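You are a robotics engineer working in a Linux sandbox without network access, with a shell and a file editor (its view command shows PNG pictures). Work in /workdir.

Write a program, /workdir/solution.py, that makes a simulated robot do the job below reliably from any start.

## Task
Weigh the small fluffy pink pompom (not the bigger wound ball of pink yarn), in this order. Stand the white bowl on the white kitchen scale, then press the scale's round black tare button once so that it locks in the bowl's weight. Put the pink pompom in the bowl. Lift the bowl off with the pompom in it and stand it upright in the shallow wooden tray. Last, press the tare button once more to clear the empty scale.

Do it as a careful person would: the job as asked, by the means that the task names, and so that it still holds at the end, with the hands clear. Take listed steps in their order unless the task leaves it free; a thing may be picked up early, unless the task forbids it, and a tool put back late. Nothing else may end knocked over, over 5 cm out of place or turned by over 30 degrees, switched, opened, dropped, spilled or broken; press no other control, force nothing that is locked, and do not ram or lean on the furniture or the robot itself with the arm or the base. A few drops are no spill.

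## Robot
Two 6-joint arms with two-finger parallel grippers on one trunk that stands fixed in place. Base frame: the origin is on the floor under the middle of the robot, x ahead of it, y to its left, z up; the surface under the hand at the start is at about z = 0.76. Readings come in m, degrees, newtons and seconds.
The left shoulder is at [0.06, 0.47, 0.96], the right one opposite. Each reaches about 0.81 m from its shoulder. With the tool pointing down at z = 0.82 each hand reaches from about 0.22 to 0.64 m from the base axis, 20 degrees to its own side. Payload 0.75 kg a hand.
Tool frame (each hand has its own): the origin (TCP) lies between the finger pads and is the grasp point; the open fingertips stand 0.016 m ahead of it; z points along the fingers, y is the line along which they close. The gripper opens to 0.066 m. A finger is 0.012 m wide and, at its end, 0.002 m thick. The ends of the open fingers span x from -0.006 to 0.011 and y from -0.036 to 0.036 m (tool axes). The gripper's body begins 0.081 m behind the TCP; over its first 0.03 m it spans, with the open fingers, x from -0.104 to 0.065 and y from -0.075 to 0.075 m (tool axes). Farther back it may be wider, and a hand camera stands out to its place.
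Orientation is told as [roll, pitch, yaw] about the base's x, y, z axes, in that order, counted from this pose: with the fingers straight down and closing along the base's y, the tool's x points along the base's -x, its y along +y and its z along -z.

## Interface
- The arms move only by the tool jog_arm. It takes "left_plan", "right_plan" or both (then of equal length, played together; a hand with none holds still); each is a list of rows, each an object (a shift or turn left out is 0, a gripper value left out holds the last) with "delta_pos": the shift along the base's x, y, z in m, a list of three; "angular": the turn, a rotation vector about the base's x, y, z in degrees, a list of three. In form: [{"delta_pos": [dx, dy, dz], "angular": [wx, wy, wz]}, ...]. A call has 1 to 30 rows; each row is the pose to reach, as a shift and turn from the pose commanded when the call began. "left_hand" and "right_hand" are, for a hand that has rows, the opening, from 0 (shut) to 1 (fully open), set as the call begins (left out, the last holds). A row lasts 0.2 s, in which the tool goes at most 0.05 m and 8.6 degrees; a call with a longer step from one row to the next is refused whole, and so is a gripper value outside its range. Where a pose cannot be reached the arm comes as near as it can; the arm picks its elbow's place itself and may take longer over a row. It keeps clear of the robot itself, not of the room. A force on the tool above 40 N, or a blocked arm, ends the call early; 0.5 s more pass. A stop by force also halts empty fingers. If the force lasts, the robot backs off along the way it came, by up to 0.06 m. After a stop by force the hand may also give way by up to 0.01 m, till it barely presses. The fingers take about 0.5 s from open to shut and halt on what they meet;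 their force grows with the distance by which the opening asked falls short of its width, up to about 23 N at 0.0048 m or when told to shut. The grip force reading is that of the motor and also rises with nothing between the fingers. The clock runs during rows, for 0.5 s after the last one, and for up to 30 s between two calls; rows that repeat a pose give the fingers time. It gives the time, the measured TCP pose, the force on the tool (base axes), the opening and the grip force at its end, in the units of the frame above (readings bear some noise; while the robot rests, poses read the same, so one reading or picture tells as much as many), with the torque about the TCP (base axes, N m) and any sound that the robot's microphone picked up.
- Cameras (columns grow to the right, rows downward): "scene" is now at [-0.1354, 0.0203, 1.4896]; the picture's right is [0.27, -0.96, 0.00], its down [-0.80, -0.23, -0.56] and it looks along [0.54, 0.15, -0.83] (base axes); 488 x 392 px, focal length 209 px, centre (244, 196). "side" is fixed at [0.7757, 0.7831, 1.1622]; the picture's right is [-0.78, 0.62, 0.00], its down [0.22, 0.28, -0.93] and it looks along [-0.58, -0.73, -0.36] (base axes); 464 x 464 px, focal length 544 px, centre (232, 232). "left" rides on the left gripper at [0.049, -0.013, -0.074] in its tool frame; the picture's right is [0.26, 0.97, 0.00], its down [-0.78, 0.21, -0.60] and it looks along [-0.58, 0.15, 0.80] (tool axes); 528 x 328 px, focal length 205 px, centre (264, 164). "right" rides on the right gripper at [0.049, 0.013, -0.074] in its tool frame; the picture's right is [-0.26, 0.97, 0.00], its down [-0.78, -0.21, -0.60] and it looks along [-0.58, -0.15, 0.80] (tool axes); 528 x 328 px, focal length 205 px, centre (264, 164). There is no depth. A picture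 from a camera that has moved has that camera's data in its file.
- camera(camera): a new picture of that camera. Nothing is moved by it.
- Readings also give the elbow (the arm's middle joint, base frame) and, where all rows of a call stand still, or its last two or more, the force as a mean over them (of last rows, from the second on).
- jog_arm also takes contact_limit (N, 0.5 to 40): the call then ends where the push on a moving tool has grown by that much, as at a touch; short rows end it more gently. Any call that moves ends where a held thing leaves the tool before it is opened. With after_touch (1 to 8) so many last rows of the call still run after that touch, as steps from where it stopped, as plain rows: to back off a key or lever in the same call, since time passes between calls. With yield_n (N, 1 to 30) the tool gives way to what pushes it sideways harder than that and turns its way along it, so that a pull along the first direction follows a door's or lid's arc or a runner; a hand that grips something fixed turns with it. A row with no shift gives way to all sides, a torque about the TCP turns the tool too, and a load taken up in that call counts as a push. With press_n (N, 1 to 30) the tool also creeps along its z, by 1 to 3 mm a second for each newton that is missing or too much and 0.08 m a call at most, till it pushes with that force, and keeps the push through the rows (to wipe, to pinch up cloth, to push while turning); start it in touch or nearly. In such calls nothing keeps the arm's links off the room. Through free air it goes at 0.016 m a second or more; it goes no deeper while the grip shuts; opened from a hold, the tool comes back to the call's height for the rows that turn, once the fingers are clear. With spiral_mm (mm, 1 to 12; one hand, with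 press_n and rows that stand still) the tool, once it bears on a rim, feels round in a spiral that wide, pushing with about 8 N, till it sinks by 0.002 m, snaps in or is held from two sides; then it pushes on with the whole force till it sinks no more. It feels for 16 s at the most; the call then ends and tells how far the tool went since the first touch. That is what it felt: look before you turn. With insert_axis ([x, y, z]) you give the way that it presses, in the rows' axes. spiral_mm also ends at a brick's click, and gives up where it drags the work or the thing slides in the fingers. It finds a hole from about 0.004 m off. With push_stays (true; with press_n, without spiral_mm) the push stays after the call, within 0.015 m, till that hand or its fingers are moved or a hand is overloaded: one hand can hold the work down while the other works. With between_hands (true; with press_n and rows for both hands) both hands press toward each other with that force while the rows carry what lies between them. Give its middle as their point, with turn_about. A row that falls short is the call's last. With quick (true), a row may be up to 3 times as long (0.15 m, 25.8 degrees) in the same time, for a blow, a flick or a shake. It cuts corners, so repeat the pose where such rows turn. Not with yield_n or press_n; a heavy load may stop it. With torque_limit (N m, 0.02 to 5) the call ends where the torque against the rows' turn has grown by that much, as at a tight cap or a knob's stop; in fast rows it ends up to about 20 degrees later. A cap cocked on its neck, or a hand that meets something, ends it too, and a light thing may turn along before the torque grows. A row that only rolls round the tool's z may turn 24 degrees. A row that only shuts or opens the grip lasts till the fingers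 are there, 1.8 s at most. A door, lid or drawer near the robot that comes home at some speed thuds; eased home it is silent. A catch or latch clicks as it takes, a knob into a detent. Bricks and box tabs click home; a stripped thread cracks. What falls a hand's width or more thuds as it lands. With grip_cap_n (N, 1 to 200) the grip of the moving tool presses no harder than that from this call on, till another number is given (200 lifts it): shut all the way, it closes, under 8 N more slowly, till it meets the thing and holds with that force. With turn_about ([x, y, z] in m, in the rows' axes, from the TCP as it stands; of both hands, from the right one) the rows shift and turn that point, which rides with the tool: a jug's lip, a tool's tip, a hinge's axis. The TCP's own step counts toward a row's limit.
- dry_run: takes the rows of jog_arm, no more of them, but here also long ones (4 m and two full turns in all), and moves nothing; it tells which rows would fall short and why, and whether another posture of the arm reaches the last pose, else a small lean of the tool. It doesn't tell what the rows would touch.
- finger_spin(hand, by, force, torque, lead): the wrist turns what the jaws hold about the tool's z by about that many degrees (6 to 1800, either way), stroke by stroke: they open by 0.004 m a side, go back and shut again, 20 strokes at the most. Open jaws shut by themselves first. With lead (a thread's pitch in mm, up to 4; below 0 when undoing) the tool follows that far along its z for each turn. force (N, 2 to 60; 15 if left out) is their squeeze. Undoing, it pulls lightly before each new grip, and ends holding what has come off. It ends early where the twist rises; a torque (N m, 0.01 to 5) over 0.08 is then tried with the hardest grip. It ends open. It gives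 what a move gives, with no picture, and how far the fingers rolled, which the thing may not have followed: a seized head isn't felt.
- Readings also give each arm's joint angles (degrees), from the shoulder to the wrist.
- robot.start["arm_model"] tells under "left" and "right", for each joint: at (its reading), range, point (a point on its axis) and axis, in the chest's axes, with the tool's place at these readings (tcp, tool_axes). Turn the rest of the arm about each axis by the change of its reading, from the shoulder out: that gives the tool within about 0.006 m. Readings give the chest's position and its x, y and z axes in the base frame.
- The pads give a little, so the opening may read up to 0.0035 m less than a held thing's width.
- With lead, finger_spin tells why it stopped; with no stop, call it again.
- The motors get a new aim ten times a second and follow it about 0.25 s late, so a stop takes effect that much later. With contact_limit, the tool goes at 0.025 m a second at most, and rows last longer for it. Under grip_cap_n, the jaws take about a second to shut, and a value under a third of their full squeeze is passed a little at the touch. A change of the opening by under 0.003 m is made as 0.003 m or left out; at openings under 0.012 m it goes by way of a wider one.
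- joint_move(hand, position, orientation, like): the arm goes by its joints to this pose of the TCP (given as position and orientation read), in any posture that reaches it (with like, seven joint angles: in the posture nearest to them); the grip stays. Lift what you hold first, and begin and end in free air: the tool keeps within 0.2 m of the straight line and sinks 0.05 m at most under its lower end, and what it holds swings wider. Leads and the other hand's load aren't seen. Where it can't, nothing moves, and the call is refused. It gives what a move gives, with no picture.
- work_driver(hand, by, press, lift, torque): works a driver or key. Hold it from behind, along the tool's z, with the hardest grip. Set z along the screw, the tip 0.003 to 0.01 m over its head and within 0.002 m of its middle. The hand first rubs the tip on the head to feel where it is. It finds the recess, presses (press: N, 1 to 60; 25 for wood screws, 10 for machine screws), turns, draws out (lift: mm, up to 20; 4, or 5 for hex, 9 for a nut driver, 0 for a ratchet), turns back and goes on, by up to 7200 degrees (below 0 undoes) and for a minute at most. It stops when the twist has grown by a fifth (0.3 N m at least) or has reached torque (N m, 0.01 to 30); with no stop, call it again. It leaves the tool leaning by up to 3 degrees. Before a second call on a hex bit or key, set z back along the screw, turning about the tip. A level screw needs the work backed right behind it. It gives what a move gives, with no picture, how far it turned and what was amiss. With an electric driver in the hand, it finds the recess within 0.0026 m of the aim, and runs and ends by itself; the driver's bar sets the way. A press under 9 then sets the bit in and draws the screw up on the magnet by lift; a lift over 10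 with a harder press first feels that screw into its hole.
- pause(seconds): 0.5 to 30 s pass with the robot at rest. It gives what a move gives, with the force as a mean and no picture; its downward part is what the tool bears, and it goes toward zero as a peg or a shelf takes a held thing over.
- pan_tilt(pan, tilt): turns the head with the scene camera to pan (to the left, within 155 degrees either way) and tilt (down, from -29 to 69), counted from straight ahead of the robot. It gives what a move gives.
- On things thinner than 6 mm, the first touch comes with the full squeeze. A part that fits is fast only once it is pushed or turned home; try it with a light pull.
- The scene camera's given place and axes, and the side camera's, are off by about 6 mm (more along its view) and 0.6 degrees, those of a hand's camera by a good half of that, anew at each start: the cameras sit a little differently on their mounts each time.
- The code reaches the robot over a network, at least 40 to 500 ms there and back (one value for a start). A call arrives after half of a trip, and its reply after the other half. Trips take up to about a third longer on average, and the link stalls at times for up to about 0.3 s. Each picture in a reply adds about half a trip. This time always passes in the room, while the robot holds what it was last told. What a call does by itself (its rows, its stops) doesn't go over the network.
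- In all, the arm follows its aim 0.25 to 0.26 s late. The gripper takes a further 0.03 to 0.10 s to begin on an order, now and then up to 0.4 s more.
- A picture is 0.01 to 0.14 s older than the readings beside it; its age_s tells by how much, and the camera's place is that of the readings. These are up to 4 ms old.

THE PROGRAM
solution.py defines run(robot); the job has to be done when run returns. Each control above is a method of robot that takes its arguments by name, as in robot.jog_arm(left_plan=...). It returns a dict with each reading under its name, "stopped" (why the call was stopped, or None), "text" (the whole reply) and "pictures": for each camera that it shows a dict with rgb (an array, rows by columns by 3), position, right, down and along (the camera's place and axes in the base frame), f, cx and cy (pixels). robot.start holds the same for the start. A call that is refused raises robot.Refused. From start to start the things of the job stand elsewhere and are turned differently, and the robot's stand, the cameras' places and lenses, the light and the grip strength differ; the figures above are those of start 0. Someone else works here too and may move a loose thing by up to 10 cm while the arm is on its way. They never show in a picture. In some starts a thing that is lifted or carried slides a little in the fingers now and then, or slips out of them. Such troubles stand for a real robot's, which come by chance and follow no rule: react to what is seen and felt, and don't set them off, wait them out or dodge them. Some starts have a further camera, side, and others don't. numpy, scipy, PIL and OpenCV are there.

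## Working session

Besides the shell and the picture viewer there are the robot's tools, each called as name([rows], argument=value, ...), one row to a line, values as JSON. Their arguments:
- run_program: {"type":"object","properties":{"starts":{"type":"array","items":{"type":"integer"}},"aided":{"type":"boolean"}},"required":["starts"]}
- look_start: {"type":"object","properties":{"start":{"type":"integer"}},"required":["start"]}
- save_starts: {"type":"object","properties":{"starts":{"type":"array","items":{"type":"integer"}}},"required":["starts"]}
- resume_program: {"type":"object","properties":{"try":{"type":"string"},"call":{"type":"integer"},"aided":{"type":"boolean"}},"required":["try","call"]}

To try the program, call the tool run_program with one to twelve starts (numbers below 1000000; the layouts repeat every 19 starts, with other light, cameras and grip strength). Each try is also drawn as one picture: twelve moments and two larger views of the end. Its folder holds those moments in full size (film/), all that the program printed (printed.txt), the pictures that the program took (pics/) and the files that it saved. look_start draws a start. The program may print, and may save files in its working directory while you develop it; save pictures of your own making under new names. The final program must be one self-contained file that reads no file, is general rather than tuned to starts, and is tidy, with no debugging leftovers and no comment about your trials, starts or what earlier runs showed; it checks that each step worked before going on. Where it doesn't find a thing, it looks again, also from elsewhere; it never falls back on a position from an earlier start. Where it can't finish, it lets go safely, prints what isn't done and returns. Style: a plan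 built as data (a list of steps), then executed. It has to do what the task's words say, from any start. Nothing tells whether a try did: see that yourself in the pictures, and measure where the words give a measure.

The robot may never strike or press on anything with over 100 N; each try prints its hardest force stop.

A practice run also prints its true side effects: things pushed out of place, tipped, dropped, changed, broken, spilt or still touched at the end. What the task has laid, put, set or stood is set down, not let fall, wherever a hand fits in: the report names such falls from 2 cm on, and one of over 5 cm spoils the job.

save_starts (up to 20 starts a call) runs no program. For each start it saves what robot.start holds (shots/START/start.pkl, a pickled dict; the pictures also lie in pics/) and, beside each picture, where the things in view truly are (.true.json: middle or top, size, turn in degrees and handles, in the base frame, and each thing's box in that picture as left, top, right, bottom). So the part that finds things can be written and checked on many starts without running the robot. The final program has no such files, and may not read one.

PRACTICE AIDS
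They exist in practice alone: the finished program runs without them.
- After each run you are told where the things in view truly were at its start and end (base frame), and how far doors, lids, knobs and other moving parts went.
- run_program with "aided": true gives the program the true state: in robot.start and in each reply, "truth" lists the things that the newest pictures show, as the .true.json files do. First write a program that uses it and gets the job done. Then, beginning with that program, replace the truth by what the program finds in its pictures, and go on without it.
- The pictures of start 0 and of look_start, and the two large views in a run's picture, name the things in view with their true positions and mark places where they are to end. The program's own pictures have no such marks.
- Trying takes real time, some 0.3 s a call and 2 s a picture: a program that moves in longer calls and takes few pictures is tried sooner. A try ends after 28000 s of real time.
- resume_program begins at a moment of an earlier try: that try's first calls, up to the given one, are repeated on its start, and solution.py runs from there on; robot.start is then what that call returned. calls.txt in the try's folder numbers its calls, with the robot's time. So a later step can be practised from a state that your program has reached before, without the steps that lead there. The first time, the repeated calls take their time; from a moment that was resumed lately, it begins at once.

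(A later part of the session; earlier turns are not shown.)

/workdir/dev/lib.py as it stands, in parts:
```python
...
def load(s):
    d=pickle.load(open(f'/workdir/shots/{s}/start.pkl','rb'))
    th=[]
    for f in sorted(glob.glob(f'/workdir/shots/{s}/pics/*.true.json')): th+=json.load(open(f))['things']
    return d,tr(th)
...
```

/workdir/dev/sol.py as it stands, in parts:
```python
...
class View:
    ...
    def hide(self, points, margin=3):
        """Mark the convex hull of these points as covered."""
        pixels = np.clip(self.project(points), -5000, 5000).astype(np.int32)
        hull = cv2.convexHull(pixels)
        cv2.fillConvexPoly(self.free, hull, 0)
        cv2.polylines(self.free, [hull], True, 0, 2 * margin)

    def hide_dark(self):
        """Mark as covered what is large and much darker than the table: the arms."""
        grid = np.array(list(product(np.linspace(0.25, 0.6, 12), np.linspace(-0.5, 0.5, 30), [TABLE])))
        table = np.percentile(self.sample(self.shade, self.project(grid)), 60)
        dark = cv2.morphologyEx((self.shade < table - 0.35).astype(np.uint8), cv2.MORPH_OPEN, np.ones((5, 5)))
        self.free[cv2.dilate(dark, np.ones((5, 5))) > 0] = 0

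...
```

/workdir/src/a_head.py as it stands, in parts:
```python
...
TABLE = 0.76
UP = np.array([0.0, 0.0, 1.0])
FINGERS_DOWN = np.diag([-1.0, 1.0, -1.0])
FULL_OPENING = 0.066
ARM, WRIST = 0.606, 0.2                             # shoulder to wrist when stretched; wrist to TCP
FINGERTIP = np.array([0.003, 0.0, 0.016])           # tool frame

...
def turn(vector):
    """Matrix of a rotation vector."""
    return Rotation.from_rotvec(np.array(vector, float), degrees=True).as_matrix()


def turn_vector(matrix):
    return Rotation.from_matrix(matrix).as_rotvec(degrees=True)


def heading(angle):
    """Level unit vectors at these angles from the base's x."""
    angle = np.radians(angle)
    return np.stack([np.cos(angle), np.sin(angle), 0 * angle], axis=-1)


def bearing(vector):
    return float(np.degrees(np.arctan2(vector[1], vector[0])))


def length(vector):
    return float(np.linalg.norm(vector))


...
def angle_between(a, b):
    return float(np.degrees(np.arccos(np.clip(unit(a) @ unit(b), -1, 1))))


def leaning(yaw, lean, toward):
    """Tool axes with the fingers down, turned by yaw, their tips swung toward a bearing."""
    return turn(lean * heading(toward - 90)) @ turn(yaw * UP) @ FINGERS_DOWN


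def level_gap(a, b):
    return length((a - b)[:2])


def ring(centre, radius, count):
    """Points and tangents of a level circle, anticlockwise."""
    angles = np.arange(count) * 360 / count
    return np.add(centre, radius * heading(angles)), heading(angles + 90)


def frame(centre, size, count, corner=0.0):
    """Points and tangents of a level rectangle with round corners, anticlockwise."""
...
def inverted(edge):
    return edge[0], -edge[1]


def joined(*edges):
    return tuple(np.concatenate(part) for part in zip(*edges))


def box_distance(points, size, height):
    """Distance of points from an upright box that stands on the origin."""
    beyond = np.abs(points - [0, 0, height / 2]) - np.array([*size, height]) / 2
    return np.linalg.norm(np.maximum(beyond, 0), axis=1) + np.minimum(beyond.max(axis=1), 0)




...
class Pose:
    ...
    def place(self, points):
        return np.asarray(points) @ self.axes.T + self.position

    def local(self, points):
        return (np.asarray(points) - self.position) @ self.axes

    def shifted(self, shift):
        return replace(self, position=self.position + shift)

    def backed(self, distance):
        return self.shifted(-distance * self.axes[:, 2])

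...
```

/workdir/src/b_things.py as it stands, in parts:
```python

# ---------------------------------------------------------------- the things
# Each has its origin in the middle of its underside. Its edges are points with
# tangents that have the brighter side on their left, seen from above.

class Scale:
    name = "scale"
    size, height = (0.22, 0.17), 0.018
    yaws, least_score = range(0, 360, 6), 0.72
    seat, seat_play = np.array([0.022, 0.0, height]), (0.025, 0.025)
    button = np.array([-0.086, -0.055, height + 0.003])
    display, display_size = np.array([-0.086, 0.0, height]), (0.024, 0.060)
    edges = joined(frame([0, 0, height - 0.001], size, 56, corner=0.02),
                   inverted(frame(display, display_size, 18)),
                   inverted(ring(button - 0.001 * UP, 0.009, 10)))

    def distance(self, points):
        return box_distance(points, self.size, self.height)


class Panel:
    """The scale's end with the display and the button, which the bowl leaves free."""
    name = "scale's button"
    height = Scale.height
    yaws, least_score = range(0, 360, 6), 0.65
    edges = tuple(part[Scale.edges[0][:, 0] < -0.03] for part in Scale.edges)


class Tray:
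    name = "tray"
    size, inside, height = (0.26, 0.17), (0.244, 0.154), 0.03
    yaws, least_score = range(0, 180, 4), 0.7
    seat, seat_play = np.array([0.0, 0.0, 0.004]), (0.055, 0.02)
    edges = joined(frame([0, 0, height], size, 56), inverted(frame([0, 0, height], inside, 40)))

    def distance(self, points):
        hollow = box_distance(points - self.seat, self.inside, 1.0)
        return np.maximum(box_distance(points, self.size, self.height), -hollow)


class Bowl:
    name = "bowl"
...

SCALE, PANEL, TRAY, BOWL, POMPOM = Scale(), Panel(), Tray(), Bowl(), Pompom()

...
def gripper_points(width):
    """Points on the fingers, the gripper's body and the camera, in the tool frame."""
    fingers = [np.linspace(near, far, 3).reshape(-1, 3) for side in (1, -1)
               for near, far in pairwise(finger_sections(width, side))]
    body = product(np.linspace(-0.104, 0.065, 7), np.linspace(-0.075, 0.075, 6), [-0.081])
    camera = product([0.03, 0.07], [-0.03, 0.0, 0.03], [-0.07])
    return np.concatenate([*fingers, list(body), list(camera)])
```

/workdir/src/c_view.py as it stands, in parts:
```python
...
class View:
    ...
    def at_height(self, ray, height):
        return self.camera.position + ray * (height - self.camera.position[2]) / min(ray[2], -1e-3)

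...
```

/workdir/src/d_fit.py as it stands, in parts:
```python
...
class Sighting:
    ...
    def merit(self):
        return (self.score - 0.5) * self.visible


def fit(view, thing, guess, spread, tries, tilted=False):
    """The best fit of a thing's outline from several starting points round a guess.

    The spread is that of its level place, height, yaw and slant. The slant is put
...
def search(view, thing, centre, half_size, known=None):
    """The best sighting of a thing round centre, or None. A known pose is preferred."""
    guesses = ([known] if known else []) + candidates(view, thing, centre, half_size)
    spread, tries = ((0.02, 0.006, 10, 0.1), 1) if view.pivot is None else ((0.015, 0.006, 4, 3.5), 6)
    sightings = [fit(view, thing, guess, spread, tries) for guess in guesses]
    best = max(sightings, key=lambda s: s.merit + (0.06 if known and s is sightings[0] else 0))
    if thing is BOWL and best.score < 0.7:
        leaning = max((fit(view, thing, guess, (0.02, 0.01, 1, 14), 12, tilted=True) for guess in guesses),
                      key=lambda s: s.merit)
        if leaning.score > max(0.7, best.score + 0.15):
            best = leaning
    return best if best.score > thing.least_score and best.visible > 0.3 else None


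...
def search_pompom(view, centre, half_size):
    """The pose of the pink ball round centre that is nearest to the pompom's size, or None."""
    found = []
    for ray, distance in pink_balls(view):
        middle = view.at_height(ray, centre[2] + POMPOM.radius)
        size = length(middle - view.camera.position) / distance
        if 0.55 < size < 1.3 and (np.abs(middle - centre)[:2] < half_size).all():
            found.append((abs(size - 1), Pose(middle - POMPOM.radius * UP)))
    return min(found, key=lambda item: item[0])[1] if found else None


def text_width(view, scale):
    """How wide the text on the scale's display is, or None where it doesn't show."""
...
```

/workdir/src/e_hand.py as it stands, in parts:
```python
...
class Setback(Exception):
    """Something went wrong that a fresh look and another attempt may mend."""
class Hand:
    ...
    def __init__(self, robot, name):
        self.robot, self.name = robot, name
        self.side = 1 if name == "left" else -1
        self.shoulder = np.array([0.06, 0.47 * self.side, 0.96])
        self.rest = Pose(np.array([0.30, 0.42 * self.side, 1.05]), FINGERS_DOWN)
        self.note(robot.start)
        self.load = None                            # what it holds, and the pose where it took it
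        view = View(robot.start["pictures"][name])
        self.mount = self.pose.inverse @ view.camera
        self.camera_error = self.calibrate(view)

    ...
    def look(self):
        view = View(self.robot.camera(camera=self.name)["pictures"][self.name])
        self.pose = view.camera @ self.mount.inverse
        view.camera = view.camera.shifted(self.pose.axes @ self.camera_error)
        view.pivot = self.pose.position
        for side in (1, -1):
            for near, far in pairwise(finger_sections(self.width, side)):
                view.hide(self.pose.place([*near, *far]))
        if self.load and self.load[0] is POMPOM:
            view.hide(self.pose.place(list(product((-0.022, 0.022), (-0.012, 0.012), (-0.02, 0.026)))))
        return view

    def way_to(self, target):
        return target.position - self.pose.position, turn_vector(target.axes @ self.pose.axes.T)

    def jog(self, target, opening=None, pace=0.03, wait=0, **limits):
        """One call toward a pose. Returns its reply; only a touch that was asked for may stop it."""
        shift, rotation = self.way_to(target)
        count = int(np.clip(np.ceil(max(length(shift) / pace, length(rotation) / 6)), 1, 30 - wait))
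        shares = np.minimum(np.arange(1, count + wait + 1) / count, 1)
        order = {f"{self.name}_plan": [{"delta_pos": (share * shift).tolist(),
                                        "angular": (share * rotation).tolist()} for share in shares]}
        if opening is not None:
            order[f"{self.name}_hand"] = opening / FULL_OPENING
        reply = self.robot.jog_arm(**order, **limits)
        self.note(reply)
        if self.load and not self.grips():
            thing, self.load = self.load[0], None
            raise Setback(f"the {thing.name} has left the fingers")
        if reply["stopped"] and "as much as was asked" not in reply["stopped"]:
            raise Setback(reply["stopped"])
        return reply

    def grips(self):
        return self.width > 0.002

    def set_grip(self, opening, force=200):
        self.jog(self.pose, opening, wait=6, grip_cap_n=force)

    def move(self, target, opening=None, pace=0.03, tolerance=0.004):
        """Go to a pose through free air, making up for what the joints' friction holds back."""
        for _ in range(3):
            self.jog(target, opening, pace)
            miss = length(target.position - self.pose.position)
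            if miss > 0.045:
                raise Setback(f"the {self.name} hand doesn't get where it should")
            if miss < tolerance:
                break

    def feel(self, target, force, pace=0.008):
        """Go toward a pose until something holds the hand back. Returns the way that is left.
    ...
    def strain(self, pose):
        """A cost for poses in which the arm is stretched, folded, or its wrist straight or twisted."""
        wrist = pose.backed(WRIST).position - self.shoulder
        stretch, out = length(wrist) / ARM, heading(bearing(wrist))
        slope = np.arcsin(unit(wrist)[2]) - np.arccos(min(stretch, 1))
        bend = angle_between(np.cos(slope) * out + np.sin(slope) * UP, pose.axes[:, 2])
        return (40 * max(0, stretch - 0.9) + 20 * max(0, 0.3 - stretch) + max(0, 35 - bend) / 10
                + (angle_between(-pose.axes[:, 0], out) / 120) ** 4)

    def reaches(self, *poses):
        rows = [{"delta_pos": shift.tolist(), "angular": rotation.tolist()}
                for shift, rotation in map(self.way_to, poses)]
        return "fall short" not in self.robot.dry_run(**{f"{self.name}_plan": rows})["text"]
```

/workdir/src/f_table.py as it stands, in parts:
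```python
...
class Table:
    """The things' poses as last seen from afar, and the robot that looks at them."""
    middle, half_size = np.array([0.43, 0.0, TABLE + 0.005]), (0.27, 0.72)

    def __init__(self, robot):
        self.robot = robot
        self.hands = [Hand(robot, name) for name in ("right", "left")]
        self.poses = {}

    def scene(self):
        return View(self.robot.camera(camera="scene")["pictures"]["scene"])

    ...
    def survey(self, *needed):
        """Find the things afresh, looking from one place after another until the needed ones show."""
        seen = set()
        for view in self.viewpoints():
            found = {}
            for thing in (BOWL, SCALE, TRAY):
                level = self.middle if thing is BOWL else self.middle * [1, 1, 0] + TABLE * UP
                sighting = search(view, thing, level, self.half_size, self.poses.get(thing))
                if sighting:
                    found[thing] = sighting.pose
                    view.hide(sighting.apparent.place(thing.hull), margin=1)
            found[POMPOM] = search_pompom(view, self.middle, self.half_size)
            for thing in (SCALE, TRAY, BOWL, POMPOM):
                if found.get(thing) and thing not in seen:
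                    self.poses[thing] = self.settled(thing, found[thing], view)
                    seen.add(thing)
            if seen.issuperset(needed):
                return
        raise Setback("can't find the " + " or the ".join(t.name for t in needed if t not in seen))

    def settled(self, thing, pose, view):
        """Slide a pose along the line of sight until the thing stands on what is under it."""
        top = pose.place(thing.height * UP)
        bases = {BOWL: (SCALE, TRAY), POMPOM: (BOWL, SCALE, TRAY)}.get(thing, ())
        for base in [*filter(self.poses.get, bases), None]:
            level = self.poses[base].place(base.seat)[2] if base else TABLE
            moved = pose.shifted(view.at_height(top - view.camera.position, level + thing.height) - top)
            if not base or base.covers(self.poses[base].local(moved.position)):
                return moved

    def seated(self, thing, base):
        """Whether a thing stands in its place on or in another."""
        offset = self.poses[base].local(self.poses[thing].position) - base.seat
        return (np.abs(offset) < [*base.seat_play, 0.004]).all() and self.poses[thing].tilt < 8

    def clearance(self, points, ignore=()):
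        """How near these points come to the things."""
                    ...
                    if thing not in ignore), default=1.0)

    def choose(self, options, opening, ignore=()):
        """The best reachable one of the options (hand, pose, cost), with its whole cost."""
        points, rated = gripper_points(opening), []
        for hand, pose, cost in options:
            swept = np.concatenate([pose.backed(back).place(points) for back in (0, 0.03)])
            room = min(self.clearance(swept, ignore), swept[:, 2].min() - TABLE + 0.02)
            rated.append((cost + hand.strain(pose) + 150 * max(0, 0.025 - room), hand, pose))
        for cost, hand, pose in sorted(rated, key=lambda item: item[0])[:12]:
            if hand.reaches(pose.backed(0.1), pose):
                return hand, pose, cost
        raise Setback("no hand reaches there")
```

```bash
cd /workdir; python - <<'E'
s=open('src/b_things.py').read()
i=s.index('SCALE, PANEL, TRAY')
s='''

# ---------------------------------------------------------------- the things
# Each has its origin in the middle of its underside. Its edges are points with
# tangents that have the brighter side on their left, seen from above. Its seat is
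# where another thing is to stand on it, give or take the play.

class Scale:
    name = "scale"
    size, height = (0.22, 0.17), 0.018
    yaws, least_score = range(0, 360, 6), 0.72
    seat, play, top = np.array([0.022, 0.0, height]), (0.025, 0.025), size
    button = np.array([-0.086, -0.055, height + 0.003])
    display = np.array([-0.086, 0.0, height])
    edges = joined(frame([0, 0, height - 0.001], size, 56, corner=0.02),
                   inverted(frame(display, (0.024, 0.060), 18)),
                   inverted(ring(button - 0.001 * UP, 0.009, 10)))
    hull = edges[0]

    def distance(self, points):
        return box_distance(points, self.size, self.height)


class Panel:
    """The scale's end with the display and the button, which the bowl leaves free."""
    name = "scale's button"
    height = Scale.height
    yaws, least_score = Scale.yaws, 0.65
    edges = tuple(part[Scale.edges[0][:, 0] < -0.03] for part in Scale.edges)


class Tray:
    name = "tray"
    size, height = (0.26, 0.17), 0.03
    yaws, least_score = range(0, 180, 4), 0.68
    seat, play, top = np.array([0.0, 0.0, 0.004]), (0.055, 0.016), (0.244, 0.154)
    edges = joined(frame([0, 0, height], size, 56), inverted(frame([0, 0, height], top, 40)))
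    hull = edges[0]

    def distance(self, points):
        hollow = box_distance(points - self.seat, self.top, 1.0)
        return np.maximum(box_distance(points, self.size, self.height), -hollow)


class Bowl:
    name = "bowl"
    height = 0.068
    yaws, least_score = (0,), 0.55
    seat, play, top = np.array([0.0, 0.0, 0.008]), (0.048, 0.048), (0.096, 0.096)
    profile = ((0.075, 0.066), (0.0735, 0.057), (0.0705, 0.047), (0.066, 0.037),
               (0.059, 0.027), (0.049, 0.017), (0.032, 0.0))                # radius, height
    edges = ring([0, 0, 0.0665], 0.075, 72)
    hull = np.concatenate([ring([0, 0, z], radius, 36)[0] for radius, z in profile])

    def distance(self, points):
        return np.linalg.norm(points[:, None] - self.hull, axis=2).min(axis=1)


class Pompom:
    name = "pompom"
    radius, fluff = 0.02, 0.0225
    height = radius                                 # of its middle, by which it is located
    hull = ring([0, 0, height], radius, 8)[0]

    def distance(self, points):
        return np.linalg.norm(points - self.radius * UP, axis=1) - self.radius


'''+s[i:]
open('src/b_things.py','w').write(s)

s=open('src/d_fit.py').read()
s=s.replace('''        return (self.score - 0.5) * self.visible
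''','''        return (self.score - 0.5) * self.visible

    @property
    def slant(self):
        return self.apparent.axes @ self.pose.axes.T
''')
s=s.replace('''    guesses = ([known] if known else [])''','''    if thing is POMPOM:
        return search_pompom(view, centre, half_size)
    guesses = ([known] if known else [])''')
s=s.replace('''    """The pose of the pink ball round centre that is nearest to the pompom's size, or None."""
    found = []
''','''    """The pink ball round centre that is nearest to the pompom's size, or None."""
    sightings = []
''')
s=s.replace('''            found.append((abs(size - 1), Pose(middle - POMPOM.radius * UP)))
    return min(found, key=lambda item: item[0])[1] if found else None
''','''            pose = Pose(middle - POMPOM.radius * UP)
            sightings.append(Sighting(pose, pose, score=1 - abs(size - 1), visible=1.0))
    return max(sightings, key=lambda s: s.score, default=None)
''')
open('src/d_fit.py','w').write(s)

s=open('src/e_hand.py').read()
s=s.replace('''        self.load = None                            # what it holds, and the pose where it took it
''','''        self.load = None                            # what the fingers hold
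        self.trail = []                             # the way that the load has come
''')
s=s.replace("if self.load and self.load[0] is POMPOM:","if self.load is POMPOM:")
s=s.replace('''        if self.load and not self.grips():
            thing, self.load = self.load[0], None
''','''        if self.load and self.width < 0.002:
            thing, self.load = self.load, None
''')
s=s.replace('''    def grips(self):
        return self.width > 0.002

    def set_grip(self, opening, force=200):
        self.jog(self.pose, opening, wait=6, grip_cap_n=force)
''','''    def grasp(self, thing, force):
        self.load, self.trail = thing, []
        self.jog(self.pose, 0.0, wait=7, grip_cap_n=force)
        if self.width > 0.025:
            raise Setback(f"the fingers haven't closed on the {thing.name}")

    def release(self):
        opening, self.load = (RIM_OPENING if self.load is BOWL else POMPOM_RELEASE), None
        self.jog(self.pose, opening, wait=4, grip_cap_n=FULL_GRIP)

    def put_back(self):
        """Return the load by the way it came and set it down where it was taken."""
        self.jog(self.pose, wait=4)
        trail = self.trail[:]
        for pose in reversed(trail[1:]):
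            self.move(pose, pace=CARRY_PACE)
        if trail:
            self.move(trail[0].shifted(0.012 * UP), pace=CARRY_PACE)
            self.feel(trail[0].shifted(-0.01 * UP if self.load is BOWL else 0), force=6)
        self.release()
''')
s=s.replace('''        for _ in range(3):
            self.jog(target, opening, pace)
''','''        if self.load:
            self.trail.append(self.pose)
        for _ in range(3):
            self.jog(target, opening, pace)
''')
s=s.replace('''    def way_to(self, target):''','''    def spot(self, thing, guess, slack):
        """Sight a thing within slack of a guess. Returns the sighting and the view."""
        view = self.look()
        sighting = search(view, thing, guess.position, (slack, slack), guess)
        if not sighting or level_gap(sighting.pose.position, guess.position) > slack:
            raise Setback(f"the {thing.name} isn't where it was")
        return sighting, view

    def way_to(self, target):''')
open('src/e_hand.py','w').write(s)

s=open('src/f_table.py').read()
s=s.replace("np.array([0.43, 0.0, TABLE + 0.005])","np.array([0.43, 0.0, TABLE])")
a=s.index("            found = {}\n"); b=s.index("            if seen.issuperset")
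s=s[:a]+'''            found = {}
            for thing in (BOWL, SCALE, TRAY, POMPOM):
                sighting = search(view, thing, self.middle, self.half_size, self.poses.get(thing))
                if sighting:
                    found[thing] = sighting.pose
                    view.hide(sighting.apparent.place(thing.hull), margin=1)
            for thing in (SCALE, TRAY, BOWL, POMPOM):
                if thing in found and thing not in seen:
                    self.poses[thing] = self.settled(thing, found[thing], view)
                    seen.add(thing)
'''+s[b:]
s=s.replace("if not base or base.covers(self.poses[base].local(moved.position)):","if not base or (2 * np.abs(self.poses[base].local(moved.position)[:2]) < base.top).all():")
s=s.replace("base.seat_play","base.play")
a=s.index("    def choose(")
s=s[:a]+'''    def choose(self, hand, options, opening, ignore=()):
        """Of the options (pose, cost), the reachable pose that is easiest and has room round it."""
        points = gripper_points(opening)

        def whole_cost(option):
            pose, cost = option
            swept = np.concatenate([pose.backed(back).place(points) for back in (0, 0.03)])
            room = min(self.clearance(swept, ignore), swept[:, 2].min() - TABLE + 0.02)
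            return cost + hand.strain(pose) + 150 * max(0, 0.02 - room)

        for pose, _ in sorted(options, key=whole_cost)[:12]:
            if hand.reaches(pose.backed(0.1), pose):
                return pose
        raise Setback(f"the {hand.name} hand doesn't reach there")

    def handiest(self, options, *places):
        """The hand whose options at all these places strain it least."""
        return min(self.hands, key=lambda hand: sum(
            min(cost + hand.strain(pose) for pose, cost in options(hand, place)) for place in places))

    def seat_from(self, bowl, base):
        """The level way from the carried bowl to its seat as the head sees them, or None."""
        view = self.scene()
        view.hide_dark()
        carried = search(view, BOWL, bowl.position, (0.04, 0.04), bowl)
        if not carried:
            return None
        view.hide(carried.pose.place(BOWL.hull), margin=1)
        known = self.poses[base]
        sighting = search(view, base, known.position, (0.12, 0.12), known)
        if not sighting:
            return None
        top = carried.pose.place(BOWL.height * UP)
        top = view.at_height(top - view.camera.position, bowl.position[2] + BOWL.height)
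        return (self.settled(base, sighting.pose, view).place(base.seat) - top) * [1, 1, 0]
'''
open('src/f_table.py','w').write(s)

s=open('src/a_head.py').read()
s=s.replace('''FINGERTIP = ''','''RIM_OPENING, POMPOM_RELEASE = 0.046, 0.053
FULL_GRIP, SOFT_GRIP = 200, 5                       # newtons at most
CARRY_PACE = 0.015                                  # for each row of 0.2 s
FINGERTIP = ''')
open('src/a_head.py','w').write(s)
E
cat > src/g_steps.py <<'E'


# ---------------------------------------------------------------- the actions

def rim_grips(hand, bowl):
    """Poses, with costs, that pinch the bowl's wall, the fingers lying along it."""
    outward = bearing(bowl.position - hand.shoulder)
    return [(bowl @ Pose(0.051 * UP - 0.070 * heading(outward + swing),
                         leaning(outward + swing + 90 * hand.side, 19, outward + swing)), (swing / 80) ** 2)
            for swing in range(-170, 181, 10)]


def top_grips(hand, point):
    """Poses, with costs, that come down on a point from above."""
    outward = bearing(point - hand.shoulder)
    return [(Pose(point, leaning(yaw, lean, outward)), (lean / 20) ** 2 + (yaw / 120) ** 2)
            for yaw, lean in product(range(-135, 136, 15), (0, 8, 14, 20))]


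def aim(sighting, grip):
    """The hand's pose for a grip that is given in a sighted thing's frame."""
    return Pose(sighting.pose.place(grip.position), sighting.apparent.axes @ grip.axes)


def home_in(hand, thing, pose, grip, standoffs, opening=None, slack=0.06):
    """Close in on a grip along the fingers' line, sighting the thing at each standoff."""
    sighting, view = Sighting(pose, pose, 0, 0), None
    for standoff in standoffs:
        hand.move(aim(sighting, grip).backed(standoff), opening)
        sighting, view = hand.spot(thing, sighting.pose, slack)
        slack = 0.02
        if level_gap(aim(sighting, grip).backed(standoff).position, hand.pose.position) > 0.01:
            hand.move(aim(sighting, grip).backed(standoff))
    return sighting, view


def enter(hand, thing, sighting, grip):
    """Feel the last way in, and make sure that the thing lies between the fingers."""
    for _ in range(3):
        if hand.feel(aim(sighting, grip), force=12) > 0.012:
            raise Setback(f"something is in the way to the {thing.name}")
        latest = hand.spot(thing, sighting.pose, 0.02)[0]
        if length(aim(latest, grip).position - hand.pose.position) < 0.008:
            return
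        sighting = latest
    raise Setback(f"the fingers don't get round the {thing.name}")


def take_bowl(table, hand):
    """Pinch the bowl's rim. Returns the sighting that this was done by."""
    bowl = table.poses[BOWL]
    grip = bowl.inverse @ table.choose(hand, rim_grips(hand, bowl), RIM_OPENING, ignore=[BOWL])
    sighting = home_in(hand, BOWL, bowl, grip, [0.11], RIM_OPENING)[0]
    if max(bowl.tilt, sighting.pose.tilt) > 8:
        bowl = Pose(bowl.position, sighting.pose.axes)
        grip = bowl.inverse @ table.choose(hand, rim_grips(hand, bowl), RIM_OPENING, ignore=[BOWL])
        sighting = home_in(hand, BOWL, sighting.pose, grip, [0.11], slack=0.03)[0]
    sighting = home_in(hand, BOWL, sighting.pose, grip, [0.055], slack=0.02)[0]
    enter(hand, BOWL, sighting, grip)
    hand.grasp(BOWL, FULL_GRIP)
    return sighting


def hold_on_bowl(hand, grip):
    """The grip on the carried bowl as the hand's camera shows it now."""
    sighting = fit(hand.look(), BOWL, hand.pose @ grip.inverse, (0.004, 0.005, 0.1, 7), tries=16)
    if sighting.score < 0.6:
        raise Setback("the bowl has shifted in the fingers")
    return sighting.apparent.inverse @ hand.pose


def stand_bowl(table, base):
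    start, seat = table.poses[BOWL], Pose(table.poses[base].place(base.seat))
    hand = table.handiest(rim_grips, start, seat)
    ignore = [BOWL, POMPOM] if base is TRAY else [BOWL]
    end = table.choose(hand, rim_grips(hand, seat), RIM_OPENING, ignore)
    path = np.linspace(start.position, seat.position, 12)[:, None] * [1, 1, 0] + BOWL.hull[::3]
    height = next((z for z in TABLE + np.arange(0.038, 0.1, 0.004)
                   if table.clearance(path.reshape(-1, 3) + z * UP, ignore) > 0.0195), TABLE + 0.1)

    sighting = take_bowl(table, hand)
    offset = sighting.pose.position - start.position        # from the head's view to the arm's readings
    grip = sighting.pose.inverse @ Pose(hand.pose.position, sighting.slant.T @ hand.pose.axes)
    swing = turn((bearing(end.axes[:, 1]) - bearing(hand.pose.axes[:, 1])) * UP)

    def carrying(place, z, yaw=swing):
        return Pose(np.array([*place[:2], z]) + offset + yaw @ grip.position, yaw @ sighting.slant @ grip.axes)

    hand.move(hand.pose.shifted((height - start.position[2]) * UP), pace=CARRY_PACE)
    grip = hold_on_bowl(hand, grip)
    hand.move(carrying(start.position, height, np.eye(3)), pace=CARRY_PACE)
    for _ in range(4):
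        hand.move(carrying(seat.position, height), pace=CARRY_PACE)
        grip = hold_on_bowl(hand, grip)
        bowl = Pose(hand.pose.position - offset - swing @ sighting.slant.T @ swing.T @ hand.pose.axes
                    @ grip.axes.T @ grip.position)
        way = table.seat_from(bowl, base)
        if way is None:
            break
        seat = Pose(np.array([*(bowl.position + way)[:2], seat.position[2]]))
        if length(way) < 0.012:
            break
    hand.move(carrying(seat.position, seat.position[2] + 0.01), pace=CARRY_PACE)
    if hand.feel(carrying(seat.position, seat.position[2] - 0.025), force=6, pace=0.005) > 0.04:
        raise Setback(f"the bowl doesn't get down on the {base.name}")
    hand.release()


def lay_pompom(table, base):
    pompom, bowl = table.poses[POMPOM], table.poses[base]
    middle = pompom.place((POMPOM.radius + 0.003) * UP)
    inside = bowl.place(base.seat + (POMPOM.radius + 0.008) * UP)
    hand = table.handiest(top_grips, middle, inside)
    grip = pompom.inverse @ table.choose(hand, top_grips(hand, middle), FULL_OPENING, ignore=[POMPOM])
    drop = bowl.inverse @ table.choose(hand, top_grips(hand, inside), POMPOM_RELEASE, ignore=[POMPOM])

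    sighting = home_in(hand, POMPOM, pompom, grip, (0.14, 0.06), FULL_OPENING)[0]
    enter(hand, POMPOM, sighting, grip)
    hand.grasp(POMPOM, SOFT_GRIP)
    hand.move(hand.pose.backed(inside[2] + 0.085 - hand.pose.position[2]), pace=0.02, tolerance=0.01)
    bowl = bowl.shifted(sighting.pose.position - pompom.position)
    sighting = home_in(hand, base, bowl, drop, (0.085, 0.05))[0]
    if hand.feel(aim(sighting, drop), force=12) > 0.012:
        raise Setback("the pompom doesn't get down into the bowl")
    hand.release()


def tare(table):
    """Press the button once, unless the display shows that the scale is cleared already."""
    scale = table.poses[SCALE]
    button = scale.place(SCALE.button)
    hand = table.handiest(top_grips, button)
    pose = table.choose(hand, top_grips(hand, button), 0.0, ignore=[SCALE])
    grip = scale.inverse @ pose @ Pose(-FINGERTIP)

    sighting, view = home_in(hand, PANEL, scale, grip, [0.10], opening=0.0)
    if shows_zero(view, sighting):
        return
    sighting = home_in(hand, PANEL, sighting.pose, grip, [0.035], slack=0.02)[0]
    clicked = any("click" in hand.jog(aim(sighting, grip).backed(-0.035), pace=0.005, contact_limit=force)["text"]
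                  for force in (8, 12, 18, 28))
    hand.move(aim(sighting, grip).backed(0.10), tolerance=0.01)
    for _ in range(3):
        table.robot.pause(seconds=1.0)
        view = hand.look()
        zero = shows_zero(view, search(view, PANEL, sighting.pose.position, (0.03, 0.03), sighting.pose))
        if zero or (clicked and zero is None):
            return
    raise Setback("the display doesn't show zero")


def shows_zero(view, panel):
    """Whether the display's text is down to one digit; None where it can't be read."""
    width = text_width(view, panel.apparent) if panel else None
    return None if width is None else 0.02 < width < 0.036


# ------------------------------------------------------------------- the plan

@dataclass
class Step:
    text: str
    place: tuple = ()           # (thing, where it is to be put); empty for a press of the button
    given: tuple = ()           # such pairs that must still hold from the steps before


PLAN = [
    Step("stand the bowl on the scale", place=(BOWL, SCALE)),
    Step("tare the scale with the bowl on it", given=((BOWL, SCALE),)),
    Step("put the pompom in the bowl", place=(POMPOM, BOWL), given=((BOWL, SCALE),)),
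    Step("stand the bowl in the tray", place=(BOWL, TRAY), given=((POMPOM, BOWL),)),
    Step("clear the empty scale", given=((BOWL, TRAY), (POMPOM, BOWL))),
]
ATTEMPTS = 6


def put(table, thing, base, needed):
    (stand_bowl if thing is BOWL else lay_pompom)(table, base)
    table.survey(*needed)
    if not table.seated(thing, base):
        raise Setback(f"the {thing.name} hasn't ended in its place")


def attempt(table, step):
    needed = {*(step.place or [SCALE]), *sum(step.given, ())}
    table.survey(*needed)
    for thing, base in step.given:
        if not table.seated(thing, base):
            put(table, thing, base, needed)
    if step.place:
        put(table, *step.place, needed)
    else:
        tare(table)


def stand_clear(table, problems):
    """Set down what the hands hold, and take them away from the things."""
    for hand in table.hands:
        for action in (hand.put_back, hand.release, hand.park):
            try:
                if hand.load or action == hand.park:
                    action()
            except problems as problem:
                print(f"While standing clear: {problem}.")


def run(robot):
    table, problems = Table(robot), (Setback, robot.Refused)
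    for number, step in enumerate(PLAN):
        for _ in range(ATTEMPTS):
            try:
                attempt(table, step)
                break
            except problems as problem:
                print(f"Trying to {step.text}: {problem}.")
                stand_clear(table, problems)
        else:
            print("Not done: " + "; ".join(rest.text for rest in PLAN[number:]) + ".")
            return
        print(f"Done: {step.text}.")
    stand_clear(table, problems)
E
cat > dev/wrap.py <<'E'


# ---- dev wrapper
import pickle, time, sys, traceback
_run = run
class Rec:
    def __init__(s, robot):
        s.r = robot; s.start = robot.start; s.Refused = robot.Refused; s.log = []; s.f = open('trace.txt', 'w'); s.T = {}
        s.truth(robot.start)
    def truth(s, r):
        for t in r.get('truth', []):
            if t['name'] == 'pompom' and t['top_z'] - t['centre'][2] > 0.026: continue
            if 'centre' in t: s.T[t['name']] = t
    def say(s, *a): print(*a, file=s.f, flush=True)
    def __getattr__(s, name):
        def call(**kw):
            r = getattr(s.r, name)(**kw); s.truth(r)
            s.log.append((name, kw, {k: v for k, v in r.items()}))
            if name == 'jog_arm':
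                h = 'left' if 'left_plan' in kw else 'right'; row = kw[h + '_plan'][-1]
                extra = [l[:110] for l in r['text'].split('\n') if not l.startswith(('left_', 'right_', 'chest', 'head', 'time_s')) and 'joints allow' not in l]
                s.say(len(s.log), 't%.0f' % r['time_s'], h[0], 'd', np.round(np.array(row['delta_pos']) * 1000).astype(int), np.round(row['angular']).astype(int),
                      {k: v for k, v in kw.items() if 'plan' not in k}, '->', r[h + '_position'], 'F', r[h + '_ft_force'], 'w', r[h + '_width'], np.round(r[h + '_joint angles']).astype(int)[[0,1,3,4,5,6]], extra or '')
            elif name == 'camera':
                s.say(len(s.log), 'PIC', kw['camera'], [(k[:4], s.T[k]['centre'], s.T[k].get('tilt')) for k in ('cereal bowl', 'pompom', 'wooden tray', 'kitchen scale') if k in s.T])
            elif name == 'dry_run': s.say(len(s.log), 'DRY', r['text'][:100])
            return r
        return call
def run(robot):
    R = Rec(robot); g = globals()
    def show(o):
        if isinstance(o, Sighting): return 'S(%s yaw%.0f tilt%.0f slant%s s%.2f v%.2f)' % (np.round(o.pose.position, 4), bearing(o.pose.axes[:, 0]), o.pose.tilt, np.round(turn_vector(o.slant)[:2]), o.score, o.visible)
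        if isinstance(o, Pose): return 'P(%s %s)' % (np.round(o.position, 4), np.round(Rotation.from_matrix(o.axes @ FINGERS_DOWN).as_euler('xyz', degrees=True)))
        if isinstance(o, (np.ndarray, float)): return str(np.round(o, 4))
        return getattr(o, 'name', None) or (str(o) if o is None or isinstance(o, (bool, np.bool_)) else '')
    def trace(owner, name, args=True):
        f = owner[name] if isinstance(owner, dict) else getattr(owner, name)
        def w(*a, **k):
            try: o = f(*a, **k)
            except Setback as e:
                if name == 'attempt': R.say('  !! SETBACK', e)
                raise
            R.say('   ', name, ' '.join(getattr(x, 'name', '') for x in a).strip(), '=', show(o)); return o
        if isinstance(owner, dict): owner[name] = w
        else: setattr(owner, name, w)
    for n in ('search', 'text_width', 'hold_on_bowl', 'attempt'): trace(g, n)
    for n in ('choose', 'seat_from', 'seated'): trace(Table, n)
    for n in ('feel', 'calibrate'): trace(Hand, n)
    try: _run(R)
    finally: pickle.dump((robot.start, R.log), open('rec.pkl', 'wb'))
E
cat > dev/mk.sh <<'E'
cd /workdir; cat src/[a-z]_*.py > dev/sol.py
if [ "$1" = dev ]; then cat dev/sol.py dev/wrap.py > solution.py; fi
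if [ "$1" = final ]; then cp dev/sol.py solution.py; fi
E
bash dev/mk.sh dev; cat > dev/e_choose.py <<'E'
from lib import *
from sol import *
import time
class Fake:
    def __init__(s,d): s.start=d
    def dry_run(s,**k): return {'text':'ok'}
def desc(h,p,T,op,ign):
    e=Rotation.from_matrix(p.axes@FINGERS_DOWN).as_euler('xyz',degrees=True)
    sw=np.concatenate([p.backed(b).place(gripper_points(op)) for b in(0,.03)])
    return f"{h.name[0]} yaw{e[2]:4.0f} lean{angle_between(p.axes[:,2],-UP):2.0f} st{h.strain(p):.1f} cl{T.clearance(sw,ign)*1000:3.0f}"
for s in range(19):
    d,tt=load(s); t=time.time(); T=Table(Fake(d)); t0=time.time()-t
    P=lambda n,yaw=0:Pose(np.array([*tt[n]['centre'][:2],.76]),turn(yaw*UP))
    T.poses={SCALE:P('kitchen scale'),TRAY:P('wooden tray',tt['wooden tray']['yaw']),BOWL:P('cereal bowl'),POMPOM:P('pompom')}
    line=[f'{s:2d}']; seat=Pose(T.poses[SCALE].place(SCALE.seat)); tray=Pose(T.poses[TRAY].place(TRAY.seat))
    h=T.handiest(rim_grips,T.poses[BOWL],seat)
    for b in(T.poses[BOWL],seat): line.append(desc(h,T.choose(h,rim_grips(h,b),RIM_OPENING,[BOWL]),T,RIM_OPENING,[BOWL]))
    T.poses[BOWL]=seat; b=T.poses[SCALE].place(SCALE.button); h=T.handiest(top_grips,b)
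    line.append(desc(h,T.choose(h,top_grips(h,b),0,[SCALE]),T,0,[SCALE]))
    m=T.poses[POMPOM].place(.023*UP); i=seat.place(.036*UP); h=T.handiest(top_grips,m,i)
    for p,op in((m,.066),(i,.053)): line.append(desc(h,T.choose(h,top_grips(h,p),op,[POMPOM]),T,op,[POMPOM]))
    h=T.handiest(rim_grips,seat,tray)
    for b in(seat,tray): line.append(desc(h,T.choose(h,rim_grips(h,b),RIM_OPENING,[BOWL,POMPOM]),T,RIM_OPENING,[BOWL,POMPOM]))
    print(' | '.join(line),'%.1f'%(time.time()-t))
E
cd dev; python e_choose.py
```

```text
 0 | r yaw  10 lean19 st0.0 cl185 | r yaw -17 lean19 st0.1 cl 28 | r yaw  15 lean 8 st0.0 cl 24 | l yaw -60 lean 0 st0.0 cl 20 | l yaw -45 lean 8 st0.2 cl 17 | l yaw  23 lean19 st0.1 cl 28 | l yaw  22 lean19 st0.1 cl 23 0.7
 1 | r yaw -15 lean19 st0.0 cl183 | r yaw -17 lean19 st0.1 cl 28 | r yaw  15 lean 8 st0.0 cl 24 | l yaw -45 lean 0 st0.0 cl 20 | l yaw -45 lean 8 st0.2 cl 17 | l yaw  23 lean19 st0.1 cl 28 | l yaw  51 lean19 st1.1 cl 20 0.7
 2 | r yaw -10 lean19 st0.0 cl237 | r yaw -20 lean19 st0.1 cl 28 | r yaw  15 lean 8 st0.0 cl 24 | l yaw -45 lean 0 st0.0 cl 20 | l yaw -45 lean20 st0.0 cl  9 | l yaw  20 lean19 st0.1 cl 28 | l yaw  16 lean19 st0.1 cl 23 0.6
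 3 | r yaw -20 lean19 st0.1 cl197 | r yaw -20 lean19 st0.1 cl 28 | r yaw  15 lean 8 st0.0 cl 24 | l yaw -45 lean 0 st0.0 cl 20 | l yaw -45 lean20 st0.0 cl  9 | l yaw  20 lean19 st0.1 cl 28 | l yaw  39 lean19 st0.8 cl 26 0.8
 4 | r yaw  -7 lean19 st0.1 cl174 | r yaw -17 lean19 st0.1 cl 28 | r yaw  15 lean 8 st0.0 cl 24 | l yaw -45 lean 0 st0.0 cl 20 | l yaw -45 lean 8 st0.2 cl 17 | l yaw  23 lean19 st0.1 cl 28 | l yaw  12 lean19 st0.0 cl 21 0.6
 5 | r yaw   5 lean19 st0.0 cl178 | r yaw -20 lean19 st0.1 cl 28 | r yaw  15 lean 8 st0.0 cl 24 | l yaw -45 lean 0 st0.0 cl 20 | l yaw -45 lean20 st0.0 cl  9 | l yaw  20 lean19 st0.1 cl 28 | l yaw  49 lean19 st1.6 cl 26 0.8
 6 | r yaw -20 lean19 st0.1 cl196 | r yaw -20 lean19 st0.1 cl 28 | r yaw  15 lean 8 st0.0 cl 24 | l yaw -60 lean 0 st0.0 cl 20 | l yaw -45 lean20 st0.0 cl  9 | l yaw  20 lean19 st0.1 cl 28 | l yaw  45 lean19 st1.6 cl 26 0.6
 7 | r yaw  -1 lean19 st0.0 cl182 | r yaw -20 lean19 st0.1 cl 28 | r yaw  15 lean 8 st0.0 cl 24 | l yaw -45 lean 0 st0.0 cl 20 | l yaw -45 lean20 st0.0 cl  9 | l yaw  20 lean19 st0.1 cl 28 | l yaw -45 lean19 st0.0 cl 23 0.8
 8 | r yaw -10 lean19 st0.1 cl263 | r yaw -20 lean19 st0.1 cl 28 | r yaw  15 lean 8 st0.0 cl 24 | l yaw -45 lean 0 st0.0 cl 20 | l yaw -45 lean20 st0.0 cl  9 | l yaw  20 lean19 st0.1 cl 28 | l yaw  21 lean19 st0.0 cl 23 0.6
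 9 | r yaw   0 lean19 st0.1 cl223 | r yaw -20 lean19 st0.1 cl 28 | r yaw  15 lean 8 st0.0 cl 24 | l yaw   0 lean 8 st0.0 cl 15 | l yaw -45 lean20 st0.0 cl  9 | l yaw  20 lean19 st0.1 cl 28 | l yaw  -1 lean19 st0.0 cl 23 0.8
10 | r yaw  -8 lean19 st0.0 cl216 | r yaw -20 lean19 st0.1 cl 28 | r yaw  15 lean 8 st0.0 cl 24 | l yaw -45 lean 0 st0.0 cl 20 | l yaw -45 lean20 st0.0 cl  9 | l yaw  20 lean19 st0.1 cl 28 | l yaw  13 lean19 st0.1 cl 23 0.6
11 | r yaw -18 lean19 st0.0 cl184 | r yaw -20 lean19 st0.1 cl 28 | r yaw  15 lean 8 st0.0 cl 24 | l yaw -45 lean 0 st0.0 cl 20 | l yaw -45 lean20 st0.0 cl  9 | l yaw  20 lean19 st0.1 cl 28 | l yaw  46 lean19 st1.5 cl 21 0.8
12 | r yaw -13 lean19 st0.0 cl140 | r yaw -20 lean19 st0.1 cl 28 | r yaw  15 lean 8 st0.0 cl 24 | l yaw -45 lean 0 st0.0 cl 20 | l yaw -45 lean20 st0.0 cl  9 | l yaw  20 lean19 st0.1 cl 28 | l yaw  30 lean19 st0.1 cl 23 0.6
13 | r yaw   4 lean19 st0.0 cl193 | r yaw -17 lean19 st0.1 cl 28 | r yaw  15 lean 8 st0.0 cl 24 | l yaw -45 lean 0 st0.0 cl 20 | l yaw -45 lean 8 st0.2 cl 17 | l yaw  23 lean19 st0.1 cl 28 | l yaw  34 lean19 st0.1 cl 22 0.8
14 | r yaw -16 lean19 st0.0 cl277 | r yaw -20 lean19 st0.1 cl 28 | r yaw  15 lean 8 st0.0 cl 24 | l yaw -45 lean 0 st0.0 cl 20 | l yaw -45 lean20 st0.0 cl  9 | l yaw  20 lean19 st0.1 cl 28 | l yaw  22 lean19 st0.1 cl 26 0.6
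15 | r yaw  -0 lean19 st0.0 cl176 | r yaw -20 lean19 st0.1 cl 28 | r yaw  15 lean 8 st0.0 cl 24 | l yaw -45 lean 0 st0.0 cl 20 | l yaw -45 lean20 st0.0 cl  9 | l yaw  20 lean19 st0.1 cl 28 | l yaw  41 lean19 st1.1 cl 12 0.8
16 | r yaw  -1 lean19 st0.0 cl198 | r yaw -20 lean19 st0.1 cl 28 | r yaw  15 lean 8 st0.0 cl 24 | l yaw -30 lean 8 st0.0 cl 17 | l yaw -45 lean20 st0.0 cl  9 | l yaw  20 lean19 st0.1 cl 28 | l yaw  -2 lean19 st0.1 cl 23 0.6
17 | r yaw   0 lean19 st0.0 cl167 | r yaw -20 lean19 st0.1 cl 28 | r yaw  15 lean 8 st0.0 cl 24 | l yaw -45 lean 0 st0.0 cl 20 | l yaw -45 lean20 st0.0 cl  9 | l yaw  20 lean19 st0.1 cl 28 | l yaw  13 lean19 st0.1 cl 23 0.8
18 | r yaw   3 lean19 st0.0 cl189 | r yaw -17 lean19 st0.1 cl 28 | r yaw  15 lean 8 st0.0 cl 24 | l yaw -45 lean 0 st0.0 cl 20 | l yaw -45 lean 8 st0.2 cl 17 | l yaw  23 lean19 st0.1 cl 28 | l yaw  34 lean19 st0.1 cl 24 0.6
```

```bash
cd /workdir; python - <<'E'
s=open('src/g_steps.py').read()
s=s.replace('''        bowl = Pose(hand.pose.position - offset - swing @ sighting.slant.T @ swing.T @ hand.pose.axes
                    @ grip.axes.T @ grip.position)
''','''        bowl = Pose(hand.pose.position - offset - swing @ grip.position)
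''')
s=s.replace("(POMPOM.radius + 0.008)","(POMPOM.radius + 0.010)")
open('src/g_steps.py','w').write(s)
E
sed -i 's/0.046, 0.053/0.046, 0.050/' src/a_head.py; sed -i 's/stretch - 0.9)/stretch - 0.92)/' src/e_hand.py; bash dev/mk.sh dev; cd dev; python e_choose.py | head -3
```

```text
 0 | l yaw  20 lean19 st0.4 cl 66 | l yaw  23 lean19 st0.1 cl 28 | r yaw  15 lean 8 st0.0 cl 24 | l yaw -60 lean 0 st0.0 cl 20 | l yaw -45 lean 8 st0.0 cl 17 | l yaw  23 lean19 st0.1 cl 28 | l yaw  22 lean19 st0.1 cl 23 0.8
 1 | r yaw -15 lean19 st0.0 cl183 | r yaw -17 lean19 st0.1 cl 28 | r yaw  15 lean 8 st0.0 cl 24 | l yaw -45 lean 0 st0.0 cl 20 | l yaw -45 lean 8 st0.0 cl 17 | l yaw  23 lean19 st0.1 cl 28 | l yaw  51 lean19 st1.1 cl 20 0.8
 2 | r yaw -10 lean19 st0.0 cl237 | r yaw -20 lean19 st0.1 cl 28 | r yaw  15 lean 8 st0.0 cl 24 | l yaw -45 lean 0 st0.0 cl 20 | l yaw -45 lean14 st0.5 cl 13 | l yaw  20 lean19 st0.1 cl 28 | l yaw  16 lean19 st0.1 cl 23 0.6
```

run_program(starts=[8], aided=true)

```text
start 8: the program ran to its end; ended at 350 s after 280 calls; force stops 0; side effects: none; picture: runs/006_start8/film.png
truly, at the start (base frame, m): cereal bowl middle [0.345, -0.308, 0.794], turned -34.0 degrees; kitchen scale pan top [0.448, 0.0, 0.778], turned -90.0 degrees; kitchen scale tare button middle [0.344, -0.055, 0.779], slid to -0.0 (shut 0.0, open 0.002); pompom middle [0.424, 0.147, 0.78]; bowl top [0.345, -0.308, 0.768], turned -34.0 degrees; wooden tray top [0.381, 0.36, 0.763], turned -71.0 degrees; kitchen scale middle [0.43, 0.0, 0.769], turned -90.0 degrees; pompom tie middle [0.479, 0.147, 0.764]; cream second upper arch middle [0.589, 0.21, 0.781], turned to 168.0 degrees (shut 0.0, open 180.0); cream second lower arch middle [0.589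, 0.21, 0.772], turned to 168.0 degrees (shut 0.0, open 180.0); wooden tray middle [0.381, 0.36, 0.775], turned -71.0 degrees; index card middle [0.525, -0.405, 0.761], turned -87.0 degrees; pompom middle [0.659, 0.148, 0.786]; pompom maker half middle [0.672, 0.214, 0.785], turned 1.0 degrees; pompom hanging loop middle [0.675, 0.099, 0.765]; loose yarn middle [0.657, -0.271, 0.773]
truly, at the end (base frame, m): cereal bowl middle [0.383, 0.357, 0.798], turned -41.0 degrees; kitchen scale pan top [0.448, 0.0, 0.778], turned -90.0 degrees; kitchen scale tare button middle [0.344, -0.055, 0.779], slid to -0.0 (shut 0.0, open 0.002); pompom middle [0.382, 0.359, 0.793]; bowl top [0.383, 0.357, 0.772], turned -41.0 degrees; wooden tray top [0.381, 0.36, 0.763], turned -71.0 degrees; pompom tie middle [0.386, 0.353, 0.777]; wooden tray middle [0.381, 0.36, 0.775], turned -71.0 degrees; pompom maker half middle [0.55, 0.51, 0.785], turned -78.0 degrees; red first upper arch middle [0.544, 0.505, 0.782], turned to 0.0 degrees (shut 0.0, open 180.0); index card middle [0.525, -0.405, 0.761], turned -87.0 degrees; red first lower arch middle [0.544, 0.505, 0.771], turned to 0.0 degrees (shut 0.0, open 180.0); pompom maker middle [0.55, 0.51, 0.768], turned -78.0 degrees; ink pad middle [0.565, -0.55, 0.768], turned -90.0 degrees; rubber stamp middle [0.63, -0.445, 0.798], turned -84.0 degrees; orange first upper arch middle [0.549, 0.654, 0.781], turned to 0.0 degrees (shut 0.0, open 180.0)
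truly, parts that move: kitchen scale tare button slides from 0 (shut) to 2 (open) mm: -0 at the start, -0 to 2 on the way, -0 at the end; cream second upper arch turns from 0 (shut) to 180 (open) degrees: 168 at the start, 168 to 168 on the way, 168 at the end; cream second lower arch turns from 0 (shut) to 180 (open) degrees: 168 at the start, 168 to 168 on the way, 168 at the end; red first upper arch turns from 0 (shut) to 180 (open) degrees: 0 at the start, 0 to 0 on the way, 0 at the end; red first lower arch turns from 0 (shut) to 180 (open) degrees: 0 at the start, 0 to 0 on the way, 0 at the end; orange first upper arch turns from 0 (shut) to 180 (open) degrees: 0 at the start, 0 to 0 on the way, 0 at the end; yarn winder spindle turns from 0 (shut) to 360 (open) degrees: 0 at the start, 0 to 0 on the way, 0 at the end; yarn winder crank turns from 0 (shut) to 360 (open) degrees: 0 at the start, 0 to 0 on the way, 0 at the end
Trying to stand the bowl on the scale: the bowl isn't where it was.
Done: stand the bowl on the scale.
Done: tare the scale with the bowl on it.
Trying to put the pompom in the bowl: the pompom doesn't get down into the bowl.
Trying to put the pompom in the bowl: the pompom doesn't get down into the bowl.
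Trying to put the pompom in the bowl: the pompom doesn't get down into the bowl.
Done: put the pompom in the bowl.
Done: stand the bowl in the tray.
Done: clear the empty scale.
```

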